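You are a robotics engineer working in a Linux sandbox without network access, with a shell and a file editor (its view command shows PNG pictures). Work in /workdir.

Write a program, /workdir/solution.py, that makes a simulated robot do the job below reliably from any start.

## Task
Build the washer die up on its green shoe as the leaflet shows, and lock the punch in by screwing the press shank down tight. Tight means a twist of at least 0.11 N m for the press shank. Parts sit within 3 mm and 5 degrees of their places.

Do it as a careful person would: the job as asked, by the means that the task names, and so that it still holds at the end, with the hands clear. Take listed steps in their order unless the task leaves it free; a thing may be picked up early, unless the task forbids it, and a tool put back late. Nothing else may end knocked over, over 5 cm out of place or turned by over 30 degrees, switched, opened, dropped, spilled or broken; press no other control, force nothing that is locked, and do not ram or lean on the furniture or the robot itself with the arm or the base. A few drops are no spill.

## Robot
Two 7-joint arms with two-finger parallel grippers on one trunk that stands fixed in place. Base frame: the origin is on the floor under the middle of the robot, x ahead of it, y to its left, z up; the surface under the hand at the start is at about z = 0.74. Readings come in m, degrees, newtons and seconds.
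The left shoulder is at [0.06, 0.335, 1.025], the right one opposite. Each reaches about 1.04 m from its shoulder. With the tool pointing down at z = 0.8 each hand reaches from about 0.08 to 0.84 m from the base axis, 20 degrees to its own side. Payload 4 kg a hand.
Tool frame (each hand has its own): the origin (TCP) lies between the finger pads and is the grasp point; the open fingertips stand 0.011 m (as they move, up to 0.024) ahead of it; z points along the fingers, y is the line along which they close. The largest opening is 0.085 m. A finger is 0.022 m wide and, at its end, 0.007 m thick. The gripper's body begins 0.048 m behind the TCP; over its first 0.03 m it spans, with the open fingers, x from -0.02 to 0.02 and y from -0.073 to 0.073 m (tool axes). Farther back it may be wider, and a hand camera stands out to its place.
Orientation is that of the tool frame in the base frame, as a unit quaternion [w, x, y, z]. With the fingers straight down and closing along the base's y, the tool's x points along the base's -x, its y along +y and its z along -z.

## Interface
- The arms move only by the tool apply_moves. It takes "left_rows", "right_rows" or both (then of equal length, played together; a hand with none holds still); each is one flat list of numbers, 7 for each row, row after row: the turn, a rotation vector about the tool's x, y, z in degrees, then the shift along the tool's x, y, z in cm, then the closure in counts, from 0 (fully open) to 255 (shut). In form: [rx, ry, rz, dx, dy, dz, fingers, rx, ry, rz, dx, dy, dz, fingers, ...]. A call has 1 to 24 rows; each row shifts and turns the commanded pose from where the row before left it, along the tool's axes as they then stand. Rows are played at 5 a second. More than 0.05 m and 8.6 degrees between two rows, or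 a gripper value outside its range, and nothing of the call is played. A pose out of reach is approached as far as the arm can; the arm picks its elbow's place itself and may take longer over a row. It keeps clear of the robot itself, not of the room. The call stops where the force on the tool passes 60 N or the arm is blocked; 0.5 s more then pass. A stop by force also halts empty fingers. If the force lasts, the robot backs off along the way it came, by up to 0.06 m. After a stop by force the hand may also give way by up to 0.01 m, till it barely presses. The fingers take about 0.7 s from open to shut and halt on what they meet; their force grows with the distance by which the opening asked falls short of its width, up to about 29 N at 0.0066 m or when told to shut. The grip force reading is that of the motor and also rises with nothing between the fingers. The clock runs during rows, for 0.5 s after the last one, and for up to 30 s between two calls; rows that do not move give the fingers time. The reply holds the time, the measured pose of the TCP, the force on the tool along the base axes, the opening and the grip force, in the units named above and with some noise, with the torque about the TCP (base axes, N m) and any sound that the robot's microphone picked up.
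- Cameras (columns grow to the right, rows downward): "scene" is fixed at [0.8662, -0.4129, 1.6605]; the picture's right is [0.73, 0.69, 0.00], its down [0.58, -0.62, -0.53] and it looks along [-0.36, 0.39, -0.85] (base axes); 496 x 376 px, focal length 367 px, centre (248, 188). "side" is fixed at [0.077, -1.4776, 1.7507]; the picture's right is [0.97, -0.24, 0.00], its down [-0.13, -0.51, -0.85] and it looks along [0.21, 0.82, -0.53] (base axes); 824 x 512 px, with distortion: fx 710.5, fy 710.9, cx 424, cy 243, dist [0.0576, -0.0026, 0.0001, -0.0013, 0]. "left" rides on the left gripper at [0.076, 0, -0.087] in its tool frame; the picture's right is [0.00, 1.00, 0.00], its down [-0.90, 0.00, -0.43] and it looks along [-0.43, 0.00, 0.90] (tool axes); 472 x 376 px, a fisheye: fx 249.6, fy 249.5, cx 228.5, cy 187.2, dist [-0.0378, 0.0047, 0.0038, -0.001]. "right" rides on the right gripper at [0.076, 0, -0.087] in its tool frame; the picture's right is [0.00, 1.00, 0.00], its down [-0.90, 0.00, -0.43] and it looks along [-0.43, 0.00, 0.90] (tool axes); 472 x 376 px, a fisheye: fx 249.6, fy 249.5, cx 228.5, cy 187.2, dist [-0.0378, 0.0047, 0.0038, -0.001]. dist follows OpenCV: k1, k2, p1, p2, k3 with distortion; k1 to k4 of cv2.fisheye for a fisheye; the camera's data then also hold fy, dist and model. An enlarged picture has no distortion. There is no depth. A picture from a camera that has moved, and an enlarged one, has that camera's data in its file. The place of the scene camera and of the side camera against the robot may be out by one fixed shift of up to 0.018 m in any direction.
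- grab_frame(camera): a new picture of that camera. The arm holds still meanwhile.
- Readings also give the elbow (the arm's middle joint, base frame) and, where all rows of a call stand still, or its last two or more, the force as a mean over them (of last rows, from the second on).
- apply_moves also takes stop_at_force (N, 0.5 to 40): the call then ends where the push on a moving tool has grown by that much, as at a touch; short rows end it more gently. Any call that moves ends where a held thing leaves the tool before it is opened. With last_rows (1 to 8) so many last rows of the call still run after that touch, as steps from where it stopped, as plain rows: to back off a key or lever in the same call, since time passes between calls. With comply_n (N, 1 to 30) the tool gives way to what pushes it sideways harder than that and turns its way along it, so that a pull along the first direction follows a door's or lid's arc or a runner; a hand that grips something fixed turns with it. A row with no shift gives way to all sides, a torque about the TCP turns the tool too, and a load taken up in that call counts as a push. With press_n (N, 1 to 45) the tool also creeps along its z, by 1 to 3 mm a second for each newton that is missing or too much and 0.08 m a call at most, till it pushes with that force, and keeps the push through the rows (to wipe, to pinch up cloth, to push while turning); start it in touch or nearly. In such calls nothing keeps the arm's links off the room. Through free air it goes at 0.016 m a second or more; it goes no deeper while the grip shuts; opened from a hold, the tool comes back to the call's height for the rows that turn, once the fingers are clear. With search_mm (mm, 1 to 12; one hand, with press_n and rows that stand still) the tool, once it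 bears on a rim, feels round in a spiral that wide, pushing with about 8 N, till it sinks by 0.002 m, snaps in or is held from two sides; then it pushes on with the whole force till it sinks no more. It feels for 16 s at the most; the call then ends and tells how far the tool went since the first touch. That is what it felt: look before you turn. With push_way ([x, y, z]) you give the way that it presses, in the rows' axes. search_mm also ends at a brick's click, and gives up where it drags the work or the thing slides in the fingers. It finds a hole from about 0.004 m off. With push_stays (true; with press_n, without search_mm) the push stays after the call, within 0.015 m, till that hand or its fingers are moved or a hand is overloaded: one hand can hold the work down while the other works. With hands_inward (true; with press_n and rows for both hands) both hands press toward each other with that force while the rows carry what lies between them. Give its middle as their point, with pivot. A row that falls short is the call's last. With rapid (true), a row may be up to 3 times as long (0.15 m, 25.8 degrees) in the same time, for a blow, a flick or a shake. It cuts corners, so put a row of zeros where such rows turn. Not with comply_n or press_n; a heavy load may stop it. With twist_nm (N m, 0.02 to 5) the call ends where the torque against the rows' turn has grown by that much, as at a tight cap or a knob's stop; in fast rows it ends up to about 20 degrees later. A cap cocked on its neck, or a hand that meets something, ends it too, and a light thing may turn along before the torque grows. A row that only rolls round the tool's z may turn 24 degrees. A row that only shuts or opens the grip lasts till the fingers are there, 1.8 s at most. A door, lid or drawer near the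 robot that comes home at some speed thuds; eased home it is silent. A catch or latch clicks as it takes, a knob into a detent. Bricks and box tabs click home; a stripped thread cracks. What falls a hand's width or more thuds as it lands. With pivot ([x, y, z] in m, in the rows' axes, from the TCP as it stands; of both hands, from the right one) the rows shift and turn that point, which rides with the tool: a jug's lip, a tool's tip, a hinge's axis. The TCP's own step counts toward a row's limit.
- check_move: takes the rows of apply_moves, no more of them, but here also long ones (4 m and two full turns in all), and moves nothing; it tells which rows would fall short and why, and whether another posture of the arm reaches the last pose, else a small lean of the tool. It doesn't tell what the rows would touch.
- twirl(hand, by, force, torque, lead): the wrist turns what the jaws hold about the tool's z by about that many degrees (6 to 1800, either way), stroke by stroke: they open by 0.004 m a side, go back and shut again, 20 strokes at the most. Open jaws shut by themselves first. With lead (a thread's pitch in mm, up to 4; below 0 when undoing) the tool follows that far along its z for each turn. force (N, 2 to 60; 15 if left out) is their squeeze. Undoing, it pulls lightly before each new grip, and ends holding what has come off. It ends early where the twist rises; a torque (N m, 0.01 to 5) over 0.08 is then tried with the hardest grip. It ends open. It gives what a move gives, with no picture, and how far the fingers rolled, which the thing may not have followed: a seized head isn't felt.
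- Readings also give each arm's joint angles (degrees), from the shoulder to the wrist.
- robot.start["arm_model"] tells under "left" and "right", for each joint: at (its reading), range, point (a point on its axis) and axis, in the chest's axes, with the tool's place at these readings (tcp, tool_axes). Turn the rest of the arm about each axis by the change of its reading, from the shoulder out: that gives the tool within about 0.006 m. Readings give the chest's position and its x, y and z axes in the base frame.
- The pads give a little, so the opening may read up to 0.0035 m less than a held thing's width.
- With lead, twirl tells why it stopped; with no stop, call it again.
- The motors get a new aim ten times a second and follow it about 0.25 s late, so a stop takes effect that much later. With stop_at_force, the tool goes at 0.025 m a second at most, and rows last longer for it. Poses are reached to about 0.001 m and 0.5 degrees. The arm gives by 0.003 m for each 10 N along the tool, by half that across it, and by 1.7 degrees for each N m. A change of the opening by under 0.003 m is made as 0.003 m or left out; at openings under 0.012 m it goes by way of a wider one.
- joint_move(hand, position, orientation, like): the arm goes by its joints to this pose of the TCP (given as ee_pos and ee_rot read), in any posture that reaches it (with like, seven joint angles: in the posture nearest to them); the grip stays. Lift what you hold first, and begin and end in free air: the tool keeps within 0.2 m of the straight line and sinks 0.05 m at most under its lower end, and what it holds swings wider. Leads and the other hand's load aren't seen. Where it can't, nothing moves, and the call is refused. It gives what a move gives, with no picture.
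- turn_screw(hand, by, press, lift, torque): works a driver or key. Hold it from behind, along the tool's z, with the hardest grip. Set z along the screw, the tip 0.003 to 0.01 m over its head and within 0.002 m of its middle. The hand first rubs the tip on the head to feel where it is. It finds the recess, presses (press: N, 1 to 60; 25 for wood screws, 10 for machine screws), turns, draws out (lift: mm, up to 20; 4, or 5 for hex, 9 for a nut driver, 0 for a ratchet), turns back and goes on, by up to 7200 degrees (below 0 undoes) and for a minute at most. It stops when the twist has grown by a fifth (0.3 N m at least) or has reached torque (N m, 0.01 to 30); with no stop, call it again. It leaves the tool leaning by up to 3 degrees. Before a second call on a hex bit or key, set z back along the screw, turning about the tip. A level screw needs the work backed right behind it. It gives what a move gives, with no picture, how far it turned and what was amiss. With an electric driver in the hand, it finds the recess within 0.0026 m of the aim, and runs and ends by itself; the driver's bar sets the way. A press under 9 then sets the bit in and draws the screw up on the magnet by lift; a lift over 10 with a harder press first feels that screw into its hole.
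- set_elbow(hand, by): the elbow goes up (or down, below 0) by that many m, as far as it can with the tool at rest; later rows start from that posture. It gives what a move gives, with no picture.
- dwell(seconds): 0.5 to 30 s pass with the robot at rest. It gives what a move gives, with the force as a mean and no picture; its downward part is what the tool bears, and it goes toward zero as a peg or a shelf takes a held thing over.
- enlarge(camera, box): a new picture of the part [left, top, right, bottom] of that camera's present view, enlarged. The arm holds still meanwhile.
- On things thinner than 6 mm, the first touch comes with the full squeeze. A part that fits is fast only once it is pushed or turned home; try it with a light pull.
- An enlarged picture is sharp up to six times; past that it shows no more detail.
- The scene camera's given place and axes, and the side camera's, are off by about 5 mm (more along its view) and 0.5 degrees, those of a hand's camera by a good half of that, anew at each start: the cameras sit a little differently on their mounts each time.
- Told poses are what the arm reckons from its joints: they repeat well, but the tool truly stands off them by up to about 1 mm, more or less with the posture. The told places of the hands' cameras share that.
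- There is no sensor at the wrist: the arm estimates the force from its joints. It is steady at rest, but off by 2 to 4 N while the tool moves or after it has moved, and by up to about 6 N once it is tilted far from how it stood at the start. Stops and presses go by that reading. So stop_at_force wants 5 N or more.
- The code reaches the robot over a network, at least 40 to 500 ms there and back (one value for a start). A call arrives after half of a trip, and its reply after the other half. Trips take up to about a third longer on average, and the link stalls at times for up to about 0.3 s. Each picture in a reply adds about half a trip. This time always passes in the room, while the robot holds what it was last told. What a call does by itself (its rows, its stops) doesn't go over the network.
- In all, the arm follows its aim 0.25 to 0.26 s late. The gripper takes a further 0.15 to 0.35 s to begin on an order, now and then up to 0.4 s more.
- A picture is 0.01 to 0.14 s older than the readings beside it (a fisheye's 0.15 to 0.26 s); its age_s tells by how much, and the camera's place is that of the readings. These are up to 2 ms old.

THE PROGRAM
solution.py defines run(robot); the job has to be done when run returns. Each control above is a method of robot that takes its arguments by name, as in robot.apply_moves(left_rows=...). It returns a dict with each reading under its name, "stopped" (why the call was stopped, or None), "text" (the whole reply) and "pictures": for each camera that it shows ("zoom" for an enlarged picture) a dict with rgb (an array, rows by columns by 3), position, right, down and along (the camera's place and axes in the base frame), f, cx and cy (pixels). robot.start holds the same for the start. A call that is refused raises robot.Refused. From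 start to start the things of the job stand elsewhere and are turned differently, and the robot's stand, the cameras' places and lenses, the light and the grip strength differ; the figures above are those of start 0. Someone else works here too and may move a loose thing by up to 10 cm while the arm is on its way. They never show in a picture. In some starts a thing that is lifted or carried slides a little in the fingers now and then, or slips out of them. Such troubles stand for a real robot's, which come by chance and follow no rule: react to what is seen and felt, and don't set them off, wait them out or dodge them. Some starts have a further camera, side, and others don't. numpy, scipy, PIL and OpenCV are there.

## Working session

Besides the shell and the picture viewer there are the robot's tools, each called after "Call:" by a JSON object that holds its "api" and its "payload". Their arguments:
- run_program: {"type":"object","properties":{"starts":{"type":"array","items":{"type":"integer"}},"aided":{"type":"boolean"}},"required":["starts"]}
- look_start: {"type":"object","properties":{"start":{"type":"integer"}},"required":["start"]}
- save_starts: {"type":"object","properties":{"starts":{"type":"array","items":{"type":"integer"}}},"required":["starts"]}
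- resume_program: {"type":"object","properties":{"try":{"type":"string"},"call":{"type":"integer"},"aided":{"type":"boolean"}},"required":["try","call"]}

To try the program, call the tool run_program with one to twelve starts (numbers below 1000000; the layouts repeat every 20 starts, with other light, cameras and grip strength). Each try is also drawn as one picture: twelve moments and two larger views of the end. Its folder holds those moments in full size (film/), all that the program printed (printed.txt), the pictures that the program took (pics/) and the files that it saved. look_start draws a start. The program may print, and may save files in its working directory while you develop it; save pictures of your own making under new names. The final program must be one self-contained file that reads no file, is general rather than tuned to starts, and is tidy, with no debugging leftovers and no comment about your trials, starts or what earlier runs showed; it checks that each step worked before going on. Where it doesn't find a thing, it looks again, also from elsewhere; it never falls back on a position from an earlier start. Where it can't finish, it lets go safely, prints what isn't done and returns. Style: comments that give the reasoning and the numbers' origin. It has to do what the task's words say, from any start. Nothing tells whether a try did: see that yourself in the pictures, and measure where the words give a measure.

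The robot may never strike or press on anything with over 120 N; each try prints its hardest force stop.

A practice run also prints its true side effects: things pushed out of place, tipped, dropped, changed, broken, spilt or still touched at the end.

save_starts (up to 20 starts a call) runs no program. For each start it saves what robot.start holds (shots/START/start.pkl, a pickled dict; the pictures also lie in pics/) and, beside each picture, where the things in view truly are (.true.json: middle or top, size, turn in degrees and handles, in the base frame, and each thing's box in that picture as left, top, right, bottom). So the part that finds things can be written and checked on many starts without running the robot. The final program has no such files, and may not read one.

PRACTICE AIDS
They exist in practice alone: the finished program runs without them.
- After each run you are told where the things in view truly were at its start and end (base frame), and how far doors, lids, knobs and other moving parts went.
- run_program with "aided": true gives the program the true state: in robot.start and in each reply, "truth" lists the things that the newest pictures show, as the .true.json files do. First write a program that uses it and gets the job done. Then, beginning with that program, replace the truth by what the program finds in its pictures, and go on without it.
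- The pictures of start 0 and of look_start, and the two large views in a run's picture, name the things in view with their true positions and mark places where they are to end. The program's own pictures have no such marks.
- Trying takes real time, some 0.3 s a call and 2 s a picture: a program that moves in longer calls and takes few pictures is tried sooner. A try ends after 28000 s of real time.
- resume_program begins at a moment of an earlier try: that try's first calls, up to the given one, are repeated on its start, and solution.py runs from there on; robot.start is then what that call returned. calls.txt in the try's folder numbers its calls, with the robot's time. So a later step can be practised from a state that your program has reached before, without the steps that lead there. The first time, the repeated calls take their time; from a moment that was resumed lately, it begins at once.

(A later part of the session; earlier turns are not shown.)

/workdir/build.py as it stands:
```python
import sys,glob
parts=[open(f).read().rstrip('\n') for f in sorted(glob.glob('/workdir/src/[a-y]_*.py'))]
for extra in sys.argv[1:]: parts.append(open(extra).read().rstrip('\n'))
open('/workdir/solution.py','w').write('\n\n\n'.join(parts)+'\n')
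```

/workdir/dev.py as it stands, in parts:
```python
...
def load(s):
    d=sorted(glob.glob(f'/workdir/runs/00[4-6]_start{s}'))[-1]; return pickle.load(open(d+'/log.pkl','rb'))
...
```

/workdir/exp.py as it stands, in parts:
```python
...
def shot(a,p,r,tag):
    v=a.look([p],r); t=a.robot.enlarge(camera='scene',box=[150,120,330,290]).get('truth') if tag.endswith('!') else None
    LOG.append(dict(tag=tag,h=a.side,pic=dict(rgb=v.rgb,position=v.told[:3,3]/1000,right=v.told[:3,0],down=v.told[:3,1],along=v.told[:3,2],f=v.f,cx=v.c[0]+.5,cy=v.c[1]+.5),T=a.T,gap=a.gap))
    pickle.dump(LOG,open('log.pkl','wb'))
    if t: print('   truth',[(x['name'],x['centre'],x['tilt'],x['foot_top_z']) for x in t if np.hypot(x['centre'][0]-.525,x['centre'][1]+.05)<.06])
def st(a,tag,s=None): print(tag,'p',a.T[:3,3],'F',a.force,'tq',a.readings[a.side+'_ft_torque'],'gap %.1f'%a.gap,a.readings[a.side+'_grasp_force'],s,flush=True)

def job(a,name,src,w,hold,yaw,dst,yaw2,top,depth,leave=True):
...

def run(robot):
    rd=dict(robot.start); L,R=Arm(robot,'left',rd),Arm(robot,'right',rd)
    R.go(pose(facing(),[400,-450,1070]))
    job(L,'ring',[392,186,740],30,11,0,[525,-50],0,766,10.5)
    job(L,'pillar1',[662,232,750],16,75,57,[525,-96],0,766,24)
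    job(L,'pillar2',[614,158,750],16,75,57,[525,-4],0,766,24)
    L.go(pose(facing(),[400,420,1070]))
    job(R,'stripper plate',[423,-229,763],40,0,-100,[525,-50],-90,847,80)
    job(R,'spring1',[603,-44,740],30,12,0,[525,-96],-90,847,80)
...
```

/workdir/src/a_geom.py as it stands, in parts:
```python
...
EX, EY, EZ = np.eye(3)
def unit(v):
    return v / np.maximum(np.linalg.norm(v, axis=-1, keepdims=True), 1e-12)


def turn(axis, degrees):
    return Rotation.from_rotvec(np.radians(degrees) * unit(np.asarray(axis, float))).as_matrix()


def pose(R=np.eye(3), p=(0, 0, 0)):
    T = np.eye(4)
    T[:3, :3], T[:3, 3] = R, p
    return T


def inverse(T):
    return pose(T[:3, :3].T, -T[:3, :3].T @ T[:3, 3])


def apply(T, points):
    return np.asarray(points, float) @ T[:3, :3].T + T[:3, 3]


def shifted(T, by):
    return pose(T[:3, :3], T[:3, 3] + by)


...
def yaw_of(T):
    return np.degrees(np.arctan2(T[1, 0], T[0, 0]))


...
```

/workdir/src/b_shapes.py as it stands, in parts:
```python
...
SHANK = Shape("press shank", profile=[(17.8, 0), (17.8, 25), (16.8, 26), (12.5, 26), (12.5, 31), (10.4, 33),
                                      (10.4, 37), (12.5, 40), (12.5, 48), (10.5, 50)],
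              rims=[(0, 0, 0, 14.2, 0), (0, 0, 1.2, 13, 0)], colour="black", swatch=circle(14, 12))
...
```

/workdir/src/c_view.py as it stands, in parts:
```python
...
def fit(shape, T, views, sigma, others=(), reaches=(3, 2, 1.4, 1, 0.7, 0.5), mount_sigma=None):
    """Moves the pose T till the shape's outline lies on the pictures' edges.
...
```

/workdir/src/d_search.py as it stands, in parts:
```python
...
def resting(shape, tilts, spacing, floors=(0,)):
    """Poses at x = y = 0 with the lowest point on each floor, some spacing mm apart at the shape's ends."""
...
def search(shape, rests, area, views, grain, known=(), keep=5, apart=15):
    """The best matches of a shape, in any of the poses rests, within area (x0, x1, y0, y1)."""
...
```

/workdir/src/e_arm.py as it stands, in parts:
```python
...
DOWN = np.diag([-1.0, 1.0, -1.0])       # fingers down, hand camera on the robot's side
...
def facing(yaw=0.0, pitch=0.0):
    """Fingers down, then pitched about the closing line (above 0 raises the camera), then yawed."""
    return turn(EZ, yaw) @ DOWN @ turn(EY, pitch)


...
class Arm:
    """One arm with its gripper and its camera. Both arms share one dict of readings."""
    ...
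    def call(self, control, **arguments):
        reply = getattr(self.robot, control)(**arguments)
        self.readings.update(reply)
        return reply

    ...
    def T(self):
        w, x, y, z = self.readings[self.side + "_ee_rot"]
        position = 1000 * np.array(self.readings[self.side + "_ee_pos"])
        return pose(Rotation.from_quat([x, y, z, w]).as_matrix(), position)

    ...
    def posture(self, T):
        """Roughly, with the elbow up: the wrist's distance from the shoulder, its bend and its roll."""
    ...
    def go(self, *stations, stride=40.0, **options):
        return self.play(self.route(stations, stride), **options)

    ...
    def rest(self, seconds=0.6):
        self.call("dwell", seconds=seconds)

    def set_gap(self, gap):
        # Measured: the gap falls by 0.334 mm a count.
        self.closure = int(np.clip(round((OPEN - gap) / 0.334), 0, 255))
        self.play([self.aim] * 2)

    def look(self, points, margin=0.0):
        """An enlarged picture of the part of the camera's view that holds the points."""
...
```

Call:
{"api": "run_program", "payload": {"starts": [20], "aided": true}}

```text
start 20: the program ran to its end; ended at 356 s after 215 calls; force stops 0; side effects: die shank is still touched; picture: runs/013_start20/film.png
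truly, at the start (base frame, m): guide pillar middle [0.662, 0.232, 0.801], turned -123.0 degrees; die spring middle [0.603, -0.044, 0.756], turned 11.0 degrees; guide pillar middle [0.614, 0.158, 0.801], turned -123.0 degrees; die spring middle [0.657, 0.063, 0.756], turned -88.0 degrees; die ring middle [0.392, 0.186, 0.75], turned 41.0 degrees; stripper plate middle [0.423, -0.229, 0.768], turned -100.0 degrees; punch plate middle [0.494, -0.241, 0.774], turned -100.0 degrees; piercing punch middle [0.685, -0.264, 0.774], turned -111.0 degrees; press shank middle [0.595, -0.416, 0.758], turned -109.0 degrees; plate holder middle [0.494, -0.241, 0.762], turned -100.0 degrees; pillar holder middle [0.583, 0.231, 0.76], turned -123.0 degrees
truly, at the end (base frame, m): guide pillar middle [0.526, -0.096, 0.796], turned 180.0 degrees; die spring middle [0.525, -0.097, 0.803], turned -77.0 degrees; guide pillar middle [0.525, -0.004, 0.796], turned -180.0 degrees; die spring middle [0.526, -0.005, 0.803], turned 2.0 degrees; die ring middle [0.525, -0.05, 0.767], turned 41.0 degrees; stripper plate middle [0.525, -0.05, 0.782], turned -90.0 degrees; punch plate middle [0.526, -0.051, 0.83], turned -90.0 degrees; piercing punch middle [0.713, 0.029, 0.748], turned -157.0 degrees; press shank middle [0.532, -0.13, 0.898], turned -17.0 degrees; plate holder middle [0.494, -0.241, 0.762], turned -100.0 degrees; pillar holder middle [0.583, 0.231, 0.76], turned -123.0 degrees; washer die leaflet middle [0.841, 0.123, 0.873], turned -85.0 degrees
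me': 'die spring', 'centre': [0.525, -0.097, 0.803], 'size': [0.03, 0.03, 0.032], 'yaw': -77.0, 'tilt': 0, 'foot_top_z': [0.787, 0.819]}, {'name': 'guide pillar', 'centre': [0.525, -0.004, 0.796], 'size': [0.016, 0.016, 0.102], 'yaw': -180.0, 'tilt': 1, 'foot_top_z': [0.745, 0.847]}, {'name': 'die spring', 'centre': [0.526, -0.005, 0.803], 'size': [0.03, 0.03, 0.032], 'yaw': 2.0, 'tilt': 0, 'foot_top_z': [0.787, 0.819]}, {'name': 'die ring', 'centre': [0.525, -0.05, 0.767], 'size': [0.03, 0.03, 0.02], 'yaw': 41.0, 'tilt': 0, 'foot_top_z': [0.757, 0.777]}, {'name': 'stripper plate', 'centre': [0.525, -0.05, 0.782], 'size': [0.128, 0.04, 0.01], 'yaw': -90.0, 'tilt': 0, 'foot_top_z': [0.777, 0.787]}, {'name': 'punch plate', 'centre': [0.526, -0.051, 0.83], 'size': [0.132, 0.044, 0.022], 'yaw': -90.0, 'tilt': 0, 'foot_top_z': [0.819, 0.841]}, {'name': 'piercing punch', 'centre': [0.713, 0.029, 0.748], 'size': [0.018, 0.018, 0.069], 'yaw': -157.0, 'tilt': 87, 'foot_top_z': [0.734, 0.762]}, {'name': 'press shank', 'centre': [0.603, -0.396, 0.765], 'size': [0.036, 0.036, 0.05], 'yaw': -171.0, 'tilt': 0, 'foot_top_z': [0.74, 0.79]}, {'name': 'plate holder', 'centre': [0.494, -0.241, 0.762], 'size': [0.148, 0.208, 0.044], 'yaw': -100.0, 'tilt': 0, 'foot_top_z': [0.74, 0.784]}, {'name': 'pillar holder', 'centre': [0.583, 0.231, 0.76], 'size': [0.132, 0.184, 0.04], 'yaw': -123.0, 'tilt': 0, 'foot_top_z': [0.74, 0.78]}]
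== shank
down p [ 600.7 -398.9  778.2] F [ 0.8  0.  -0.9] tq [0.06, 0.14, 0.14] gap 52.9 0.1 None
grip p [ 600.7 -398.8  778.2] F [ 0.9  0.  -1.1] tq [-0.18, 0.28, -0.01] gap 34.8 42.4 None
lift p [ 600.3 -399.1  813. ] F [ 1.2  1.  -3.2] tq [-0.15, 0.25, -0.09] gap 34.8 42.5 None
carried p [ 542.5 -133.1  913.4] F [ 2.2  0.7 -2.2] tq [-0.12, 0.38, 0.01] gap 34.8 43.1 the arm fell short
above p [ 541.2 -133.   913. ] F [ 1.8  0.4 -2.8] tq [0.02, 0.21, 0.04] gap 34.8 43.0 None
  foot 874.8 p [ 533.9 -131.   911.5] F [ 1.1 -1.  -1.5] tq [0.29, 0.07, 0.02] gap 34.8 42.3 the arm fell short
   truth [('guide pillar', [0.526, -0.096, 0.796], 1, [0.745, 0.847]), ('die spring', [0.525, -0.097, 0.803], 0, [0.787, 0.819]), ('guide pillar', [0.525, -0.004, 0.796], 1, [0.745, 0.847]), ('die spring', [0.526, -0.005, 0.803], 0, [0.787, 0.819]), ('die ring', [0.525, -0.05, 0.767], 0, [0.757, 0.777]), ('stripper plate', [0.525, -0.05, 0.782], 0, [0.777, 0.787]), ('punch plate', [0.526, -0.051, 0.83], 0, [0.819, 0.841])]
[58.0, 81.4, 117.1, 86.0, 97.1, -117.5, -175.4]
```

```bash
cd /workdir; grep -A14 '== punch$' runs/013_start20/printed.txt | cut -c1-220; grep -B1 -A6 '^\[\[   0.[0-9] ' runs/013_start20/printed.txt | tail -22| cut -c1-200; grep -c 'left the tool' runs/013_start20/printed.txt
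```

```text
== punch
down p [ 684.8 -263.8  823.4] F [ 1.2  0.4 -0.1] tq [-0.04, 0.19, 0.11] gap 33.7 0.0 None
grip p [ 684.8 -263.8  823.4] F [ 1.1  0.5 -0.2] tq [-0.02, 0.18, 0.11] gap 18.1 42.6 None
lift p [ 684.3 -263.7  858.6] F [-0.4  1.2 -1.1] tq [-0.1, -0.08, -0.1] gap 18.1 42.1 None
carried p [525.1 -50.  958.7] F [1.2 0.3 0.3] tq [-0.04, 0.26, 0.13] gap 18.1 43.1 None
above p [525.3 -48.9 929.5] F [-0.2  0.4 -2.3] tq [-0.08, 0.01, 0.04] gap 18.1 43.1 None
  foot 840.3 p [524.9 -48.7 924.4] F [ 2.2 -1.6  1.1] tq [0.21, 0.33, 0.1] gap 18.1 43.0 stopped in row 7 (right hand): the force on the tool changed by as much as was asked; the commanded pose now lies on the row's line
open p [525.  -48.6 924.4] F [ 2.  -1.4  1. ] tq [0.19, 0.31, 0.11] gap 27.8 0.0 None
   truth [('guide pillar', [0.526, -0.096, 0.796], 1, [0.745, 0.847]), ('die spring', [0.525, -0.097, 0.803], 0, [0.787, 0.819]), ('guide pillar', [0.525, -0.004, 0.796], 1, [0.745, 0.847]), ('die spring', [0.526, -0.005
[[   0.1    0.9   -0.3  602.9]
 [   0.2   -0.3   -0.9 -391.9]
 [  -1.    -0.    -0.2  763.2]
 [   0.     0.     0.     1. ]] 0.6400123217438746
[ 0.3  0.8 -0.5] [-0.3 -0.9 -0. ] (np.float64(568.5654345911388), np.float64(56.701557494699315), np.float64(-128.136469717773)) True
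[ 0.2  0.7 -0.7] [-0.3 -0.9 -0. ] (np.float64(550.1522581565279), np.float64(47.46410190044311), np.float64(67.38904515592981)) True
   truth [('guide pillar', [0.526, -0.096, 0.796], 1, [0.745, 0.847]), ('die spring', [0.525, -0.097, 0.803], 0, [0.787, 0.819]), ('guide pillar', [0.525, -0.004, 0.796], 1, [0.745, 0.847]), ('die spr
[[   0.1    0.9   -0.3  602.9]
 [   0.2   -0.3   -0.9 -391.9]
 [  -1.    -0.    -0.2  763.2]
 [   0.     0.     0.     1. ]] 0.6400123217438746
[ 0.3  0.8 -0.5] [-0.3 -0.9 -0. ] (np.float64(568.5654345911388), np.float64(56.701557494699315), np.float64(-128.136469717773)) True
[ 0.2  0.7 -0.7] [-0.3 -0.9 -0. ] (np.float64(550.1522581565279), np.float64(47.46410190044311), np.float64(67.38904515592981)) True
down p [ 594.2 -413.1  766.5] F [ 4.  -0.8 -2.6] tq [0.55, 0.47, 0.36] gap 60.7 0.1 None
grip p [ 594.4 -413.2  766.1] F [ 4.5 -1.2 -1.7] tq [0.46, 0.56, 0.37] gap 35.2 42.0 None
[[   0.5    0.     0.8  592.1]
 [   0.    -1.     0.  -401.4]
 [   0.8   -0.    -0.5  761.7]
 [   0.     0.     0.     1. ]] (np.float64(298.4790653935588), np.float64(67.86348702016542), np.float64(136.39508507745603))
set p [ 591.6 -401.3  761.5] F [ 0.5  0.3 -3.3] tq [-0.23, 0.14, -0.14] gap 35.2 41.5 stopped in row 12 (right hand): the force on the tool changed by as much as was asked; the commanded pose now lies
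[[   1.     0.    -0.   599.6]
 [  -0.     1.     0.  -400. ]
0
```

View /workdir/runs/013_start20/film.png

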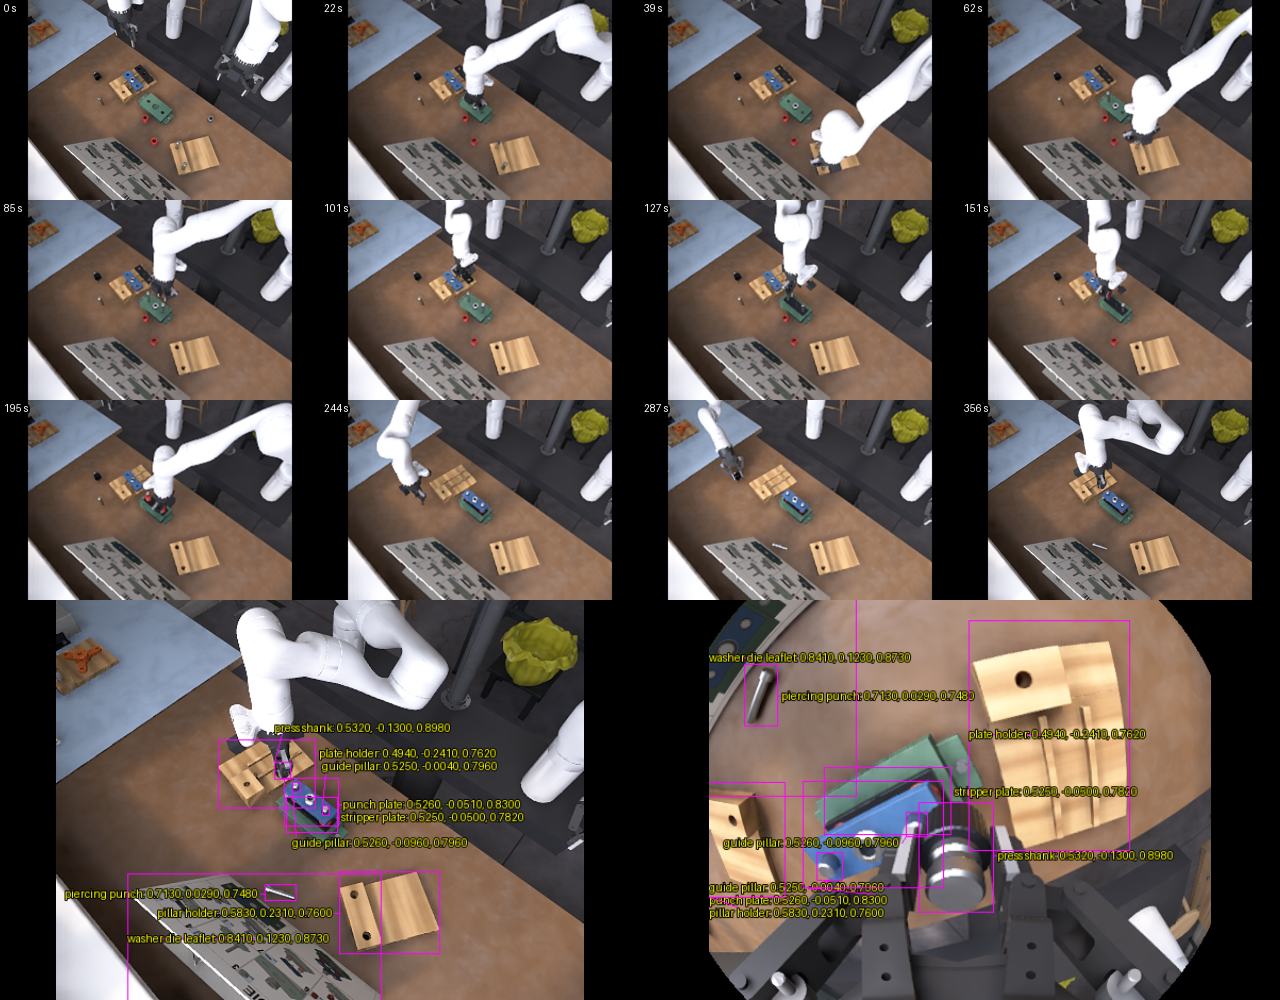

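```bash
cd /workdir; awk '$2>228 && $2<262' runs/013_start20/calls.txt; cp exp.py exp_phys3.py; python3 - <<'E'
s=open('/workdir/exp.py').read()
s=s[:s.index('def run(robot)')]+'''
def brief(r): return [l for l in r['text'].split('\\n') if not l.startswith(('left','chest','right_e','right_j'))]
def run(robot):
    st0=pickle.load(open('/workdir/shots/0/start.pkl','rb'))
    rd=dict(st0); robot.start=st0
    L,R=Arm(robot,'left',rd),Arm(robot,'right',rd)
    L.rest();L.aim=L.T;R.aim=R.T
    def tr():
        t=robot.enlarge(camera='scene',box=[60,40,330,290])['truth'];print([(x['centre'],x['yaw'],x['tilt'],x['foot_top_z']) for x in t if 'shank' in x['name'] or 'punch' in x['name']])
    job(R,'punch',[685,-264,740],18,60,0,[527,-48],-90,841,64,False)
    r=R.call('apply_moves',right_rows=[0,0,0,0,0,0,255]*3,press_n=10,search_mm=6);print(brief(r));R.aim=R.T;st(R,'searched');tr()
    s=R.go(shifted(R.aim,[0,0,866-R.T[2,3]]),stride=1.5,stop_at_force=8);st(R,'on',s)
    R.set_gap(30);R.go(shifted(R.aim,[0,0,80]));tr()
    V=[]
    for dy in (-70,70):
        R.go(pose(facing(),[590,-416+dy,930]));R.rest();V.append(R.look([[595,-416,758]],50))
    hs=search(SHANK,resting(SHANK,[103],3),(585,605,-426,-406),V,2,apart=0)
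    f=max((fit(SHANK,h.T,V,[5,5,5,8,8,8]) for h in hs),key=lambda t:t.score)
    a=f.axis; flat=unit(a*[1,1,0]); P=apply(f.T,[0,0,16])
    yaw=np.degrees(np.arctan2(flat[1],flat[0]))
    Rm=facing(yaw,58); G=pose(Rm,P-10*Rm[:,2])
    R.set_gap(60);R.go(shifted(G,[0,0,120]),shifted(G,-60*Rm[:,2]));R.go(G,stride=8);R.rest();st(R,'down');R.set_gap(0);st(R,'grip');print(R.joints,R.posture(R.T))
    grasp=inverse(R.T)@f.T
    R.go(shifted(G,[0,0,80]),stride=10)
    Q=np.array([600,-400,740.])
    best=min((pose(turn(EZ,y),Q)@inverse(grasp) for y in range(0,360,10)),key=lambda T:abs(R.posture(T)[1]-70)+.2*abs(R.posture(T)[2])+.2*abs(R.posture(T)[0]-550));print(best,R.posture(best))
    R.go(shifted(best,[0,0,80]));R.go(shifted(best,[0,0,8]),stride=10);s=R.go(shifted(best,[0,0,-4]),stride=1,stop_at_force=6);st(R,'set',s);print(R.joints)
    R.set_gap(60);R.rest();R.go(shifted(R.aim,-50*best[:3,2]),stride=8);R.go(pose(facing(),[600,-400,930]));R.rest();print(R.joints)
    r=R.call('joint_move',hand='right',position=[.55,-.35,1.0],orientation=[0,1,0,0],like=[0,35,-50,80,25,80,0]);R.aim=R.T;print(brief(r),R.joints)
    R.go(pose(facing(180),[600,-400,900]));R.rest()
    V=[R.look([Q],50)];f=fit(SHANK,pose(p=Q),V,[5,5,.5,.1,.1,.1]);tr();print(f.T[:3,3])
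    t=[x for x in robot.enlarge(camera='right',box=[100,0,360,260])['truth'] if 'shank' in x['name']][0]
    job(R,'shank',np.array(t['centre'])*1000-[0,0,25],36,14,180,[525.5,-50.5],0,851,25,False);print(R.joints);tr()
'''
open('/workdir/exp.py','w').write(s)
E
python3 build.py exp.py
```

```text
141 228.6 s apply_moves
142 230.1 s apply_moves
143 232.0 s apply_moves
144 233.2 s dwell
145 234.6 s apply_moves
146 235.7 s apply_moves
147 236.9 s dwell
148 237.0 s enlarge
149 237.2 s enlarge
150 238.4 s apply_moves
151 242.1 s apply_moves
152 243.7 s apply_moves
153 244.9 s dwell
154 246.3 s apply_moves
155 247.5 s dwell
156 247.6 s enlarge
157 249.7 s apply_moves
158 253.3 s apply_moves
159 254.2 s apply_moves
160 255.4 s dwell
161 255.5 s enlarge
162 257.5 s apply_moves
163 258.8 s apply_moves
164 260.0 s dwell
165 261.4 s apply_moves
```

Call:
{"api": "resume_program", "payload": {"try": "runs/013_start20", "call": 149, "aided": true}}

```text
start 20: the program ran to its end; ended at 351 s after 61 calls; force stops 0; side effects: die shank is still touched; picture: runs/014_start20/film.png
truly, at the start (base frame, m): guide pillar middle [0.662, 0.232, 0.801], turned -123.0 degrees; die spring middle [0.603, -0.044, 0.756], turned 11.0 degrees; guide pillar middle [0.614, 0.158, 0.801], turned -123.0 degrees; die spring middle [0.657, 0.063, 0.756], turned -88.0 degrees; die ring middle [0.392, 0.186, 0.75], turned 41.0 degrees; stripper plate middle [0.423, -0.229, 0.768], turned -100.0 degrees; punch plate middle [0.494, -0.241, 0.774], turned -100.0 degrees; piercing punch middle [0.685, -0.264, 0.774], turned -111.0 degrees; press shank middle [0.595, -0.416, 0.758], turned -109.0 degrees; plate holder middle [0.494, -0.241, 0.762], turned -100.0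 degrees; pillar holder middle [0.583, 0.231, 0.76], turned -123.0 degrees
truly, at the end (base frame, m): guide pillar middle [0.525, -0.096, 0.796], turned -179.0 degrees; die spring middle [0.525, -0.096, 0.803], turned -77.0 degrees; guide pillar middle [0.525, -0.004, 0.796], turned 179.0 degrees; die spring middle [0.525, -0.003, 0.803], turned 1.0 degrees; die ring middle [0.525, -0.05, 0.767], turned 44.0 degrees; stripper plate middle [0.525, -0.05, 0.782], turned -90.0 degrees; punch plate middle [0.525, -0.05, 0.83], turned -91.0 degrees; piercing punch middle [0.525, -0.05, 0.818], turned 166.0 degrees; press shank middle [0.528, -0.05, 0.866], turned -76.0 degrees; plate holder middle [0.494, -0.24, 0.762], turned -99.0 degrees; pillar holder middle [0.583, 0.231, 0.76], turned -123.0 degrees; washer die leaflet middle [0.841, 0.123, 0.873], turned -85.0 degrees
41]), ([0.525, -0.05, 0.818], 166.0, 1, [0.783, 0.852]), ([0.595, -0.416, 0.758], -109.0, 103, [0.734, 0.781])]
on p [524.4 -50.2 865.5] F [1.3 0.7 1.5] tq [-0.07, 0.17, 0.22] gap 17.8 42.5 None
[([0.525, -0.05, 0.83], -91.0, 0, [0.819, 0.841]), ([0.525, -0.05, 0.818], 166.0, 0, [0.783, 0.852]), ([0.595, -0.416, 0.758], -109.0, 103, [0.734, 0.781])]
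down p [ 595.9 -414.5  765.9] F [ 4.  -1.9 -4.9] tq [0.96, 0.37, 0.41] gap 60.7 0.0 None
grip p [ 595.8 -414.3  765.9] F [ 3.4 -1.2 -4.4] tq [0.88, 0.33, 0.3] gap 35.5 42.1 None
[-64.2, 84.7, -60.4, 78.0, 8.4, 53.4, 102.3] (np.float64(567.7554103078354), np.float64(56.65649273805464), np.float64(-128.1551728772312))
[[  -0.1    1.     0.1  599.5]
 [   0.7    0.2   -0.7 -392.9]
 [  -0.7   -0.    -0.7  762.7]
 [   0.     0.     0.     1. ]] (np.float64(530.2182114107087), np.float64(85.1178657290072), np.float64(-29.331549052740932))
set p [ 602.6 -392.6  770.9] F [-3.   2.5 -2.3] tq [-0.7, -0.41, 0.15] gap 35.5 42.6 stopped in row 9 (right hand): the force on the tool changed by as much as was asked; the commanded pose now lies on the row's line, as far along as the tool got
[6.1, 56.7, -15.3, 90.5, 66.2, 62.1, 36.5]
[-38.1, 56.1, -71.9, 74.0, 52.6, 84.6, 151.5]
['time_s: 325.4', 'right_contact_force: [3.1, 0.6, -0.4]', 'right_ft_torque: [-0.13, 0.44, 0.0]', 'right_finger_gap: 0.0599', 'right_grasp_force: 0.0'] [-20.2, 30.2, -29.5, 78.9, 14.9, 75.0, -9.8]
[([0.525, -0.05, 0.83], -91.0, 0, [0.819, 0.841]), ([0.525, -0.05, 0.818], 166.0, 0, [0.783, 0.852]), ([0.605, -0.399, 0.765], 104.0, 0, [0.74, 0.79])]
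[ 600.2 -399.8  740.1]
== shank
down p [ 605.8 -398.8  777.8] F [0.6 1.2 0.7] tq [-0.16, 0.1, 0.29] gap 52.2 0.1 None
grip p [ 605.8 -398.9  777.8] F [1.5 0.7 0.6] tq [-0.1, 0.23, 0.29] gap 34.8 42.4 None
lift p [ 605.4 -398.9  812.6] F [ 1.4  1.3 -3.2] tq [-0.24, 0.25, -0.15] gap 34.8 42.3 None
carried p [526.2 -50.7 912.1] F [ 1.  -1.6 -2.7] tq [0.16, 0.07, 0.08] gap 34.8 43.1 None
above p [525.7 -50.5 893.4] F [ 0.   0.5 -2.7] tq [0.02, 0.11, 0.2] gap 34.8 42.3 None
  foot 842.2 p [526.2 -50.3 878.9] F [ 0.4  1.1 -2.4] tq [-0.21, 0.05, 0.06] gap 34.8 43.0 stopped in row 14 (right hand): the force on the tool changed by as much as was asked; the commanded pose now lies on the row's line, as far along as the tool got
[0.8, 56.4, -64.2, 79.1, 51.1, 75.0, 113.4]
[([0.525, -0.05, 0.83], -91.0, 0, [0.819, 0.841]), ([0.525, -0.05, 0.818], 166.0, 0, [0.783, 0.852]), ([0.528, -0.05, 0.866], -76.0, 1, [0.841, 0.891])]
```

```bash
cd /workdir; cat runs/014_start20/printed.txt | cut -c1-700 | head -24; tail -1 runs/014_start20/calls.txt
```

```text
== punch
down p [ 684.4 -264.3  824.5] F [-0.5  1.6  1.4] tq [-0.29, 0.01, 0.22] gap 33.7 0.1 None
grip p [ 684.4 -264.4  824.5] F [-0.8  1.4  1.4] tq [-0.34, -0.03, 0.22] gap 18.1 43.2 None
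lift p [ 684.  -263.9  859.5] F [-0.3 -0.4 -1.4] tq [0.09, -0.01, -0.08] gap 18.1 43.0 None
carried p [526.2 -47.5 958.8] F [-0.1  0.5 -0.6] tq [-0.03, -0.03, -0.01] gap 18.1 43.1 None
above p [526.7 -47.8 930. ] F [-0.7  0.5  0.1] tq [-0.07, -0.04, 0.14] gap 18.1 43.0 None
  foot 841.1 p [526.6 -47.5 925.2] F [ 1.  -0.3  0.6] tq [0.0, 0.26, 0.21] gap 18.1 43.0 stopped in row 8 (right hand): the force on the tool changed by as much as was asked; the commanded pose now lies on the row's line, as far along as the tool got
['time_s: 275.5', 'right_contact_force: [1.3, 1.2, 1.6]', 'right_mean force: [0.34, 0.16, 5.58]', 'right_ft_torque: [-0.06, 0.16, 0.21]', 'right_finger_gap: 0.0178', 'right_grasp_force: 43.2', "right joints allow a turn about the tool's z of: [270.0, -160.0]", 'the right tool went since the first touch: [-0.0022, -0.0025, -0.0598]', 'stopped in row 3 (right hand): it sank and bears again, or is held from two sides; the commanded pose is now the measured one']
searched p [524.4 -50.2 865.5] F [1.3 1.2 1.6] tq [-0.06, 0.16, 0.21] gap 17.8 43.2 None
[([0.525, -0.05, 0.83], -91.0, 0, [0.819, 0.841]), ([0.525, -0.05, 0.818], 166.0, 1, [0.783, 0.852]), ([0.595, -0.416, 0.758], -109.0, 103, [0.734, 0.781])]
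on p [524.4 -50.2 865.5] F [1.3 0.7 1.5] tq [-0.07, 0.17, 0.22] gap 17.8 42.5 None
[([0.525, -0.05, 0.83], -91.0, 0, [0.819, 0.841]), ([0.525, -0.05, 0.818], 166.0, 0, [0.783, 0.852]), ([0.595, -0.416, 0.758], -109.0, 103, [0.734, 0.781])]
down p [ 595.9 -414.5  765.9] F [ 4.  -1.9 -4.9] tq [0.96, 0.37, 0.41] gap 60.7 0.0 None
grip p [ 595.8 -414.3  765.9] F [ 3.4 -1.2 -4.4] tq [0.88, 0.33, 0.3] gap 35.5 42.1 None
[-64.2, 84.7, -60.4, 78.0, 8.4, 53.4, 102.3] (np.float64(567.7554103078354), np.float64(56.65649273805464), np.float64(-128.1551728772312))
[[  -0.1    1.     0.1  599.5]
 [   0.7    0.2   -0.7 -392.9]
 [  -0.7   -0.    -0.7  762.7]
 [   0.     0.     0.     1. ]] (np.float64(530.2182114107087), np.float64(85.1178657290072), np.float64(-29.331549052740932))
set p [ 602.6 -392.6  770.9] F [-3.   2.5 -2.3] tq [-0.7, -0.41, 0.15] gap 35.5 42.6 stopped in row 9 (right hand): the force on the tool changed by as much as was asked; the commanded pose now lies on the row's line, as far along as the tool got
[6.1, 56.7, -15.3, 90.5, 66.2, 62.1, 36.5]
[-38.1, 56.1, -71.9, 74.0, 52.6, 84.6, 151.5]
['time_s: 325.4', 'right_contact_force: [3.1, 0.6, -0.4]', 'right_ft_torque: [-0.13, 0.44, 0.0]', 'right_finger_gap: 0.0599', 'right_grasp_force: 0.0'] [-20.2, 30.2, -29.5, 78.9, 14.9, 75.0, -9.8]
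[([0.525, -0.05, 0.83], -91.0, 0, [0.819, 0.841]), ([0.525, -0.05, 0.818], 166.0, 0, [0.783, 0.852]), ([0.605, -0.399, 0.765], 104.0, 0, [0.74, 0.79])]
210 351.3 s enlarge
```

```bash
cd /workdir; cp exp.py exp_phys4.py; python3 - <<'E'
s=open('/workdir/exp.py').read()
s=s[:s.index("    job(R,'punch',[685")]+'''
    R.closure=255
    r=R.call('apply_moves',right_rows=[0,0,0,0,0,0,255]*3,press_n=8,search_mm=6);print(brief(r));R.aim=R.T;st(R,'searched');tr()
    for k in range(3):
        for j in range(4):
            r=R.call('apply_moves',right_rows=[0,0,10,0,0,0,255]*6,press_n=5,twist_nm=0.25);R.aim=R.T;st(R,'turned %.0f'%yaw_of(R.T@pose(DOWN)),r['stopped']);tr()
            if r['stopped']: break
        if r['stopped']: break
        R.set_gap(45)
        R.call('apply_moves',right_rows=[0,0,-20,0,0,0,R.closure]*12);R.aim=R.T;tr()
        R.set_gap(0)
    print(brief(r));shot(R,[525,-50,840],60,'shank on')
'''
open('/workdir/exp.py','w').write(s)
E
python3 build.py exp.py
```

```text
(no output)
```

Call:
{"api": "resume_program", "payload": {"try": "runs/014_start20", "call": 210, "aided": true}}

```text
start 20: the program ran to its end; ended at 412 s after 40 calls; force stops 0; side effects: die shank is still touched; picture: runs/015_start20/film.png
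truly, at the start (base frame, m): guide pillar middle [0.662, 0.232, 0.801], turned -123.0 degrees; die spring middle [0.603, -0.044, 0.756], turned 11.0 degrees; guide pillar middle [0.614, 0.158, 0.801], turned -123.0 degrees; die spring middle [0.657, 0.063, 0.756], turned -88.0 degrees; die ring middle [0.392, 0.186, 0.75], turned 41.0 degrees; stripper plate middle [0.423, -0.229, 0.768], turned -100.0 degrees; punch plate middle [0.494, -0.241, 0.774], turned -100.0 degrees; piercing punch middle [0.685, -0.264, 0.774], turned -111.0 degrees; press shank middle [0.595, -0.416, 0.758], turned -109.0 degrees; plate holder middle [0.494, -0.241, 0.762], turned -100.0 degrees; pillar holder middle [0.583, 0.231, 0.76], turned -123.0 degrees
truly, at the end (base frame, m): guide pillar middle [0.525, -0.095, 0.796], turned -180.0 degrees; die spring middle [0.525, -0.095, 0.803], turned -77.0 degrees; guide pillar middle [0.526, -0.003, 0.796], turned 179.0 degrees; die spring middle [0.526, -0.003, 0.803], turned 1.0 degrees; stripper plate middle [0.526, -0.049, 0.782], turned -90.0 degrees; punch plate middle [0.525, -0.049, 0.83], turned -90.0 degrees; piercing punch middle [0.525, -0.049, 0.818], turned 153.0 degrees; press shank middle [0.525, -0.049, 0.859], turned -76.0 degrees; plate holder middle [0.494, -0.24, 0.762], turned -99.0 degrees; pillar holder middle [0.583, 0.231, 0.76], turned -123.0 degrees; washer die leaflet middle [0.841, 0.123, 0.873], turned -85.0 degrees
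4 869.6] F [ 0.3 -1.9  5.3] tq [-0.07, 0.23, -0.02] gap 35.2 42.8 None
[([0.525, -0.049, 0.83], -91.0, 0, [0.819, 0.841]), ([0.525, -0.049, 0.818], 153.0, 0, [0.783, 0.852]), ([0.525, -0.049, 0.861], -18.0, 0, [0.836, 0.886])]
turned -120 p [524.9 -48.4 869.3] F [-1.5 -2.   4.2] tq [0.1, 0.0, -0.04] gap 35.2 42.4 None
[([0.525, -0.049, 0.83], -91.0, 0, [0.819, 0.841]), ([0.525, -0.049, 0.818], 153.0, 1, [0.783, 0.852]), ([0.525, -0.049, 0.861], -78.0, 0, [0.836, 0.886])]
turned 180 p [525.1 -48.3 868.9] F [-0.4 -2.2  4.3] tq [-0.04, 0.2, 0.06] gap 35.2 42.2 None
[([0.525, -0.049, 0.83], -91.0, 0, [0.819, 0.841]), ([0.525, -0.049, 0.818], 153.0, 1, [0.783, 0.852]), ([0.525, -0.048, 0.86], -138.0, 0, [0.835, 0.886])]
turned 120 p [525.  -48.7 868.6] F [-0.3 -1.9  4.3] tq [0.02, 0.34, -0.01] gap 35.2 42.9 None
[([0.525, -0.049, 0.83], -91.0, 0, [0.819, 0.841]), ([0.525, -0.049, 0.818], 153.0, 0, [0.783, 0.852]), ([0.525, -0.049, 0.86], 162.0, 0, [0.835, 0.885])]
[([0.525, -0.049, 0.83], -91.0, 0, [0.819, 0.841]), ([0.525, -0.049, 0.818], 153.0, 0, [0.783, 0.852]), ([0.525, -0.049, 0.86], 162.0, 0, [0.835, 0.885])]
turned -60 p [525.  -48.9 866. ] F [-0.3 -2.1  4.4] tq [0.13, 0.2, 0.06] gap 35.2 43.0 None
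[([0.525, -0.049, 0.83], -91.0, 0, [0.819, 0.841]), ([0.525, -0.049, 0.818], 153.0, 0, [0.783, 0.852]), ([0.525, -0.049, 0.86], 103.0, 0, [0.835, 0.885])]
turned -120 p [525.  -48.8 865.5] F [ 0.1 -0.4  5.6] tq [-0.1, 0.44, 0.15] gap 35.2 42.8 None
[([0.525, -0.049, 0.83], -90.0, 0, [0.819, 0.841]), ([0.525, -0.049, 0.818], 153.0, 0, [0.783, 0.852]), ([0.525, -0.049, 0.86], 43.0, 0, [0.835, 0.885])]
turned -180 p [525.2 -48.8 865.2] F [-0.3 -2.9  3.9] tq [0.14, 0.22, 0.0] gap 35.2 42.4 None
[([0.525, -0.049, 0.83], -90.0, 0, [0.819, 0.841]), ([0.525, -0.049, 0.818], 153.0, 0, [0.783, 0.852]), ([0.525, -0.049, 0.859], -17.0, 0, [0.834, 0.884])]
turned 121 p [525.3 -48.6 865. ] F [-0.6 -2.4  5.1] tq [0.16, 0.27, 0.06] gap 35.2 42.5 None
[([0.525, -0.049, 0.83], -90.0, 0, [0.819, 0.841]), ([0.525, -0.049, 0.818], 153.0, 0, [0.783, 0.852]), ([0.525, -0.049, 0.859], -76.0, 0, [0.834, 0.884])]
[([0.525, -0.049, 0.83], -90.0, 0, [0.819, 0.841]), ([0.525, -0.049, 0.818], 153.0, 0, [0.783, 0.852]), ([0.525, -0.049, 0.859], -76.0, 0, [0.834, 0.884])]
['time_s: 403.2', 'right_contact_force: [-0.6, -2.4, 5.1]', 'right_ft_torque: [0.16, 0.27, 0.06]', 'right_finger_gap: 0.0352', 'right_grasp_force: 42.5', "right joints allow a turn about the tool's z of: [120.0, -310.0]"]
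```

```bash
cd /workdir; cat runs/015_start20/printed.txt | cut -c1-500 | sed 's/^\[(\[0.52.*(\(\[[^(]*\)$/   \1/'
```

```text
['time_s: 358.7', 'right_contact_force: [0.5, -0.2, 0.7]', 'right_mean force: [1.7, -0.54, 4.96]', 'right_ft_torque: [0.06, 0.15, -0.03]', 'right_finger_gap: 0.0348', 'right_grasp_force: 42.9', "right joints allow a turn about the tool's z of: [360.0, -70.0]", 'the right tool went since the first touch: [-0.0017, 0.0018, -0.0053]', 'stopped in row 3 (right hand): it sank and bears again, or is held from two sides; the commanded pose is now the measured one']
searched p [524.4 -48.2 873. ] F [ 0.5 -0.2  0.7] tq [0.06, 0.15, -0.03] gap 34.8 42.9 None
   [0.526, -0.048, 0.862], -79.0, 0, [0.837, 0.887])]
turned -60 p [524.9 -47.7 872.7] F [2.  3.8 2.1] tq [-0.19, 0.34, 0.03] gap 34.8 42.4 None
   [0.526, -0.049, 0.862], -139.0, 0, [0.837, 0.887])]
turned -120 p [525.  -48.4 872.8] F [2.1 0.3 2.7] tq [0.16, 0.46, 0.06] gap 34.8 42.8 None
   [0.525, -0.05, 0.862], 161.0, 1, [0.837, 0.887])]
turned 180 p [525.2 -48.5 872.5] F [3.4 0.5 3.8] tq [0.26, 0.26, 0.14] gap 34.8 43.0 None
   [0.524, -0.048, 0.862], 101.0, 1, [0.836, 0.887])]
turned 120 p [526.  -49.7 872.1] F [0.7 0.1 4.2] tq [-0.07, -0.11, 0.02] gap 34.8 43.0 None
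   [0.525, -0.049, 0.861], 42.0, 0, [0.836, 0.886])]
   [0.525, -0.049, 0.861], 42.0, 0, [0.836, 0.886])]
turned -60 p [524.8 -48.4 869.6] F [ 0.3 -1.9  5.3] tq [-0.07, 0.23, -0.02] gap 35.2 42.8 None
   [0.525, -0.049, 0.861], -18.0, 0, [0.836, 0.886])]
turned -120 p [524.9 -48.4 869.3] F [-1.5 -2.   4.2] tq [0.1, 0.0, -0.04] gap 35.2 42.4 None
   [0.525, -0.049, 0.861], -78.0, 0, [0.836, 0.886])]
turned 180 p [525.1 -48.3 868.9] F [-0.4 -2.2  4.3] tq [-0.04, 0.2, 0.06] gap 35.2 42.2 None
   [0.525, -0.048, 0.86], -138.0, 0, [0.835, 0.886])]
turned 120 p [525.  -48.7 868.6] F [-0.3 -1.9  4.3] tq [0.02, 0.34, -0.01] gap 35.2 42.9 None
   [0.525, -0.049, 0.86], 162.0, 0, [0.835, 0.885])]
   [0.525, -0.049, 0.86], 162.0, 0, [0.835, 0.885])]
turned -60 p [525.  -48.9 866. ] F [-0.3 -2.1  4.4] tq [0.13, 0.2, 0.06] gap 35.2 43.0 None
   [0.525, -0.049, 0.86], 103.0, 0, [0.835, 0.885])]
turned -120 p [525.  -48.8 865.5] F [ 0.1 -0.4  5.6] tq [-0.1, 0.44, 0.15] gap 35.2 42.8 None
   [0.525, -0.049, 0.86], 43.0, 0, [0.835, 0.885])]
turned -180 p [525.2 -48.8 865.2] F [-0.3 -2.9  3.9] tq [0.14, 0.22, 0.0] gap 35.2 42.4 None
   [0.525, -0.049, 0.859], -17.0, 0, [0.834, 0.884])]
turned 121 p [525.3 -48.6 865. ] F [-0.6 -2.4  5.1] tq [0.16, 0.27, 0.06] gap 35.2 42.5 None
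   [0.525, -0.049, 0.859], -76.0, 0, [0.834, 0.884])]
   [0.525, -0.049, 0.859], -76.0, 0, [0.834, 0.884])]
['time_s: 403.2', 'right_contact_force: [-0.6, -2.4, 5.1]', 'right_ft_torque: [0.16, 0.27, 0.06]', 'right_finger_gap: 0.0352', 'right_grasp_force: 42.5', "right joints allow a turn about the tool's z of: [120.0, -310.0]"]
```

```bash
cd /workdir; tail -2 runs/015_start20/calls.txt; python3 - <<'E'
s=open('/workdir/exp.py').read()
s=s[:s.index("    R.closure=255")]+'''
    R.closure=255
    for tq in (0.15,0.2,0.3,0.5,0.8):
        r=R.call('twirl',hand='right',by=720,force=20,torque=tq,lead=1.5);print(tq,brief(r),R.T[:3,3],R.joints);tr()
    R.aim=R.T;R.set_gap(0)
    for tq in (0.2,0.3,0.5,0.8,1.2):
        y=yaw_of(R.T)
        r=R.call('apply_moves',right_rows=[0,0,2,0,0,0,255]*15,twist_nm=tq);R.aim=R.T;print(tq,yaw_of(R.T)-y,brief(r));tr()
        R.set_gap(45);R.set_gap(0)
'''
open('/workdir/exp.py','w').write(s)
E
python3 build.py exp.py
```

```text
249 411.4 s apply_moves
250 411.5 s enlarge
```

Call:
{"api": "resume_program", "payload": {"try": "runs/015_start20", "call": 250, "aided": true}}

```text
start 20: the program ran to its end; ended at 573 s after 32 calls; force stops 0; side effects: die shank is still touched; picture: runs/016_start20/film.png
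truly, at the start (base frame, m): guide pillar middle [0.662, 0.232, 0.801], turned -123.0 degrees; die spring middle [0.603, -0.044, 0.756], turned 11.0 degrees; guide pillar middle [0.614, 0.158, 0.801], turned -123.0 degrees; die spring middle [0.657, 0.063, 0.756], turned -88.0 degrees; die ring middle [0.392, 0.186, 0.75], turned 41.0 degrees; stripper plate middle [0.423, -0.229, 0.768], turned -100.0 degrees; punch plate middle [0.494, -0.241, 0.774], turned -100.0 degrees; piercing punch middle [0.685, -0.264, 0.774], turned -111.0 degrees; press shank middle [0.595, -0.416, 0.758], turned -109.0 degrees; plate holder middle [0.494, -0.241, 0.762], turned -100.0 degrees; pillar holder middle [0.583, 0.231, 0.76], turned -123.0 degrees
truly, at the end (base frame, m): guide pillar middle [0.524, -0.096, 0.796], turned -180.0 degrees; die spring middle [0.523, -0.096, 0.803], turned -78.0 degrees; guide pillar middle [0.526, -0.004, 0.796], turned -180.0 degrees; die spring middle [0.526, -0.003, 0.803], turned 0.0 degrees; stripper plate middle [0.525, -0.05, 0.782], turned -91.0 degrees; punch plate middle [0.525, -0.049, 0.83], turned -93.0 degrees; press shank middle [0.525, -0.049, 0.856], turned -83.0 degrees; plate holder middle [0.494, -0.24, 0.762], turned -99.0 degrees; pillar holder middle [0.583, 0.231, 0.76], turned -123.0 degrees; washer die leaflet middle [0.841, 0.123, 0.873], turned -85.0 degrees
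.0, -1.5, 0.8]', 'right_mean force: [-0.05, -1.22, 0.41]', 'right_ft_torque: [0.22, 0.01, -0.04]', 'right_finger_gap: 0.0529', 'right_grasp_force: 0.0', 'fingers rolled: 177.0', 'strokes: 4', 'stopped: the twist at the wrist rose to the torque asked for'] [524.9 -49.5 860.8] [35.8, 41.2, 9.4, 82.1, -8.8, 57.1, -99.4]
[([0.525, -0.05, 0.83], -92.0, 0, [0.819, 0.841]), ([0.525, -0.05, 0.856], -82.0, 0, [0.831, 0.881])]
0.2 -1.3065216549428982 ['time_s: 546.4', 'right_contact_force: [1.4, -1.0, -0.5]', 'right_ft_torque: [0.19, 0.28, 0.15]', 'right_finger_gap: 0.0352', 'right_grasp_force: 42.8', "right joints allow a turn about the tool's z of: [110.0, -320.0]", 'stopped in row 3 (right hand): the torque grew by the amount asked; the commanded pose is now the measured one']
[([0.525, -0.05, 0.83], -93.0, 0, [0.819, 0.841]), ([0.525, -0.05, 0.856], -83.0, 0, [0.831, 0.881])]
0.3 -0.8948356435587783 ['time_s: 550.0', 'right_contact_force: [1.1, 1.1, -0.1]', 'right_ft_torque: [-0.1, 0.26, -0.08]', 'right_finger_gap: 0.0352', 'right_grasp_force: 43.1', "right joints allow a turn about the tool's z of: [110.0, -330.0]", 'stopped in row 2 (right hand): the torque grew by the amount asked; the commanded pose is now the measured one']
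[([0.525, -0.05, 0.83], -93.0, 0, [0.819, 0.841]), ([0.525, -0.05, 0.856], -82.0, 0, [0.831, 0.881])]
0.5 -1.3062256625763098 ['time_s: 554.2', 'right_contact_force: [1.4, 1.0, 1.0]', 'right_ft_torque: [0.01, 0.25, 0.05]', 'right_finger_gap: 0.0355', 'right_grasp_force: 42.7', "right joints allow a turn about the tool's z of: [110.0, -330.0]", 'stopped in row 3 (right hand): the torque grew by the amount asked; the commanded pose is now the measured one']
[([0.525, -0.05, 0.83], -93.0, 0, [0.819, 0.841]), ([0.525, -0.05, 0.856], -82.0, 0, [0.831, 0.881])]
0.8 -28.695072758755373 ['time_s: 562.5', 'right_contact_force: [1.6, -0.1, -0.3]', 'right_ft_torque: [0.04, 0.02, 0.59]', 'right_finger_gap: 0.0352', 'right_grasp_force: 42.8', "right joints allow a turn about the tool's z of: [80.0, -360.0]"]
[([0.525, -0.05, 0.83], -94.0, 0, [0.819, 0.841]), ([0.525, -0.05, 0.856], -83.0, 0, [0.831, 0.881])]
1.2 -29.25338190574925 ['time_s: 570.0', 'right_contact_force: [3.6, -1.8, -0.4]', 'right_ft_torque: [-0.08, -0.07, 0.55]', 'right_finger_gap: 0.0352', 'right_grasp_force: 42.9', "right joints allow a turn about the tool's z of: [50.0, -360.0]"]
[([0.525, -0.05, 0.83], -94.0, 0, [0.819, 0.841]), ([0.525, -0.05, 0.856], -83.0, 0, [0.831, 0.881])]
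```

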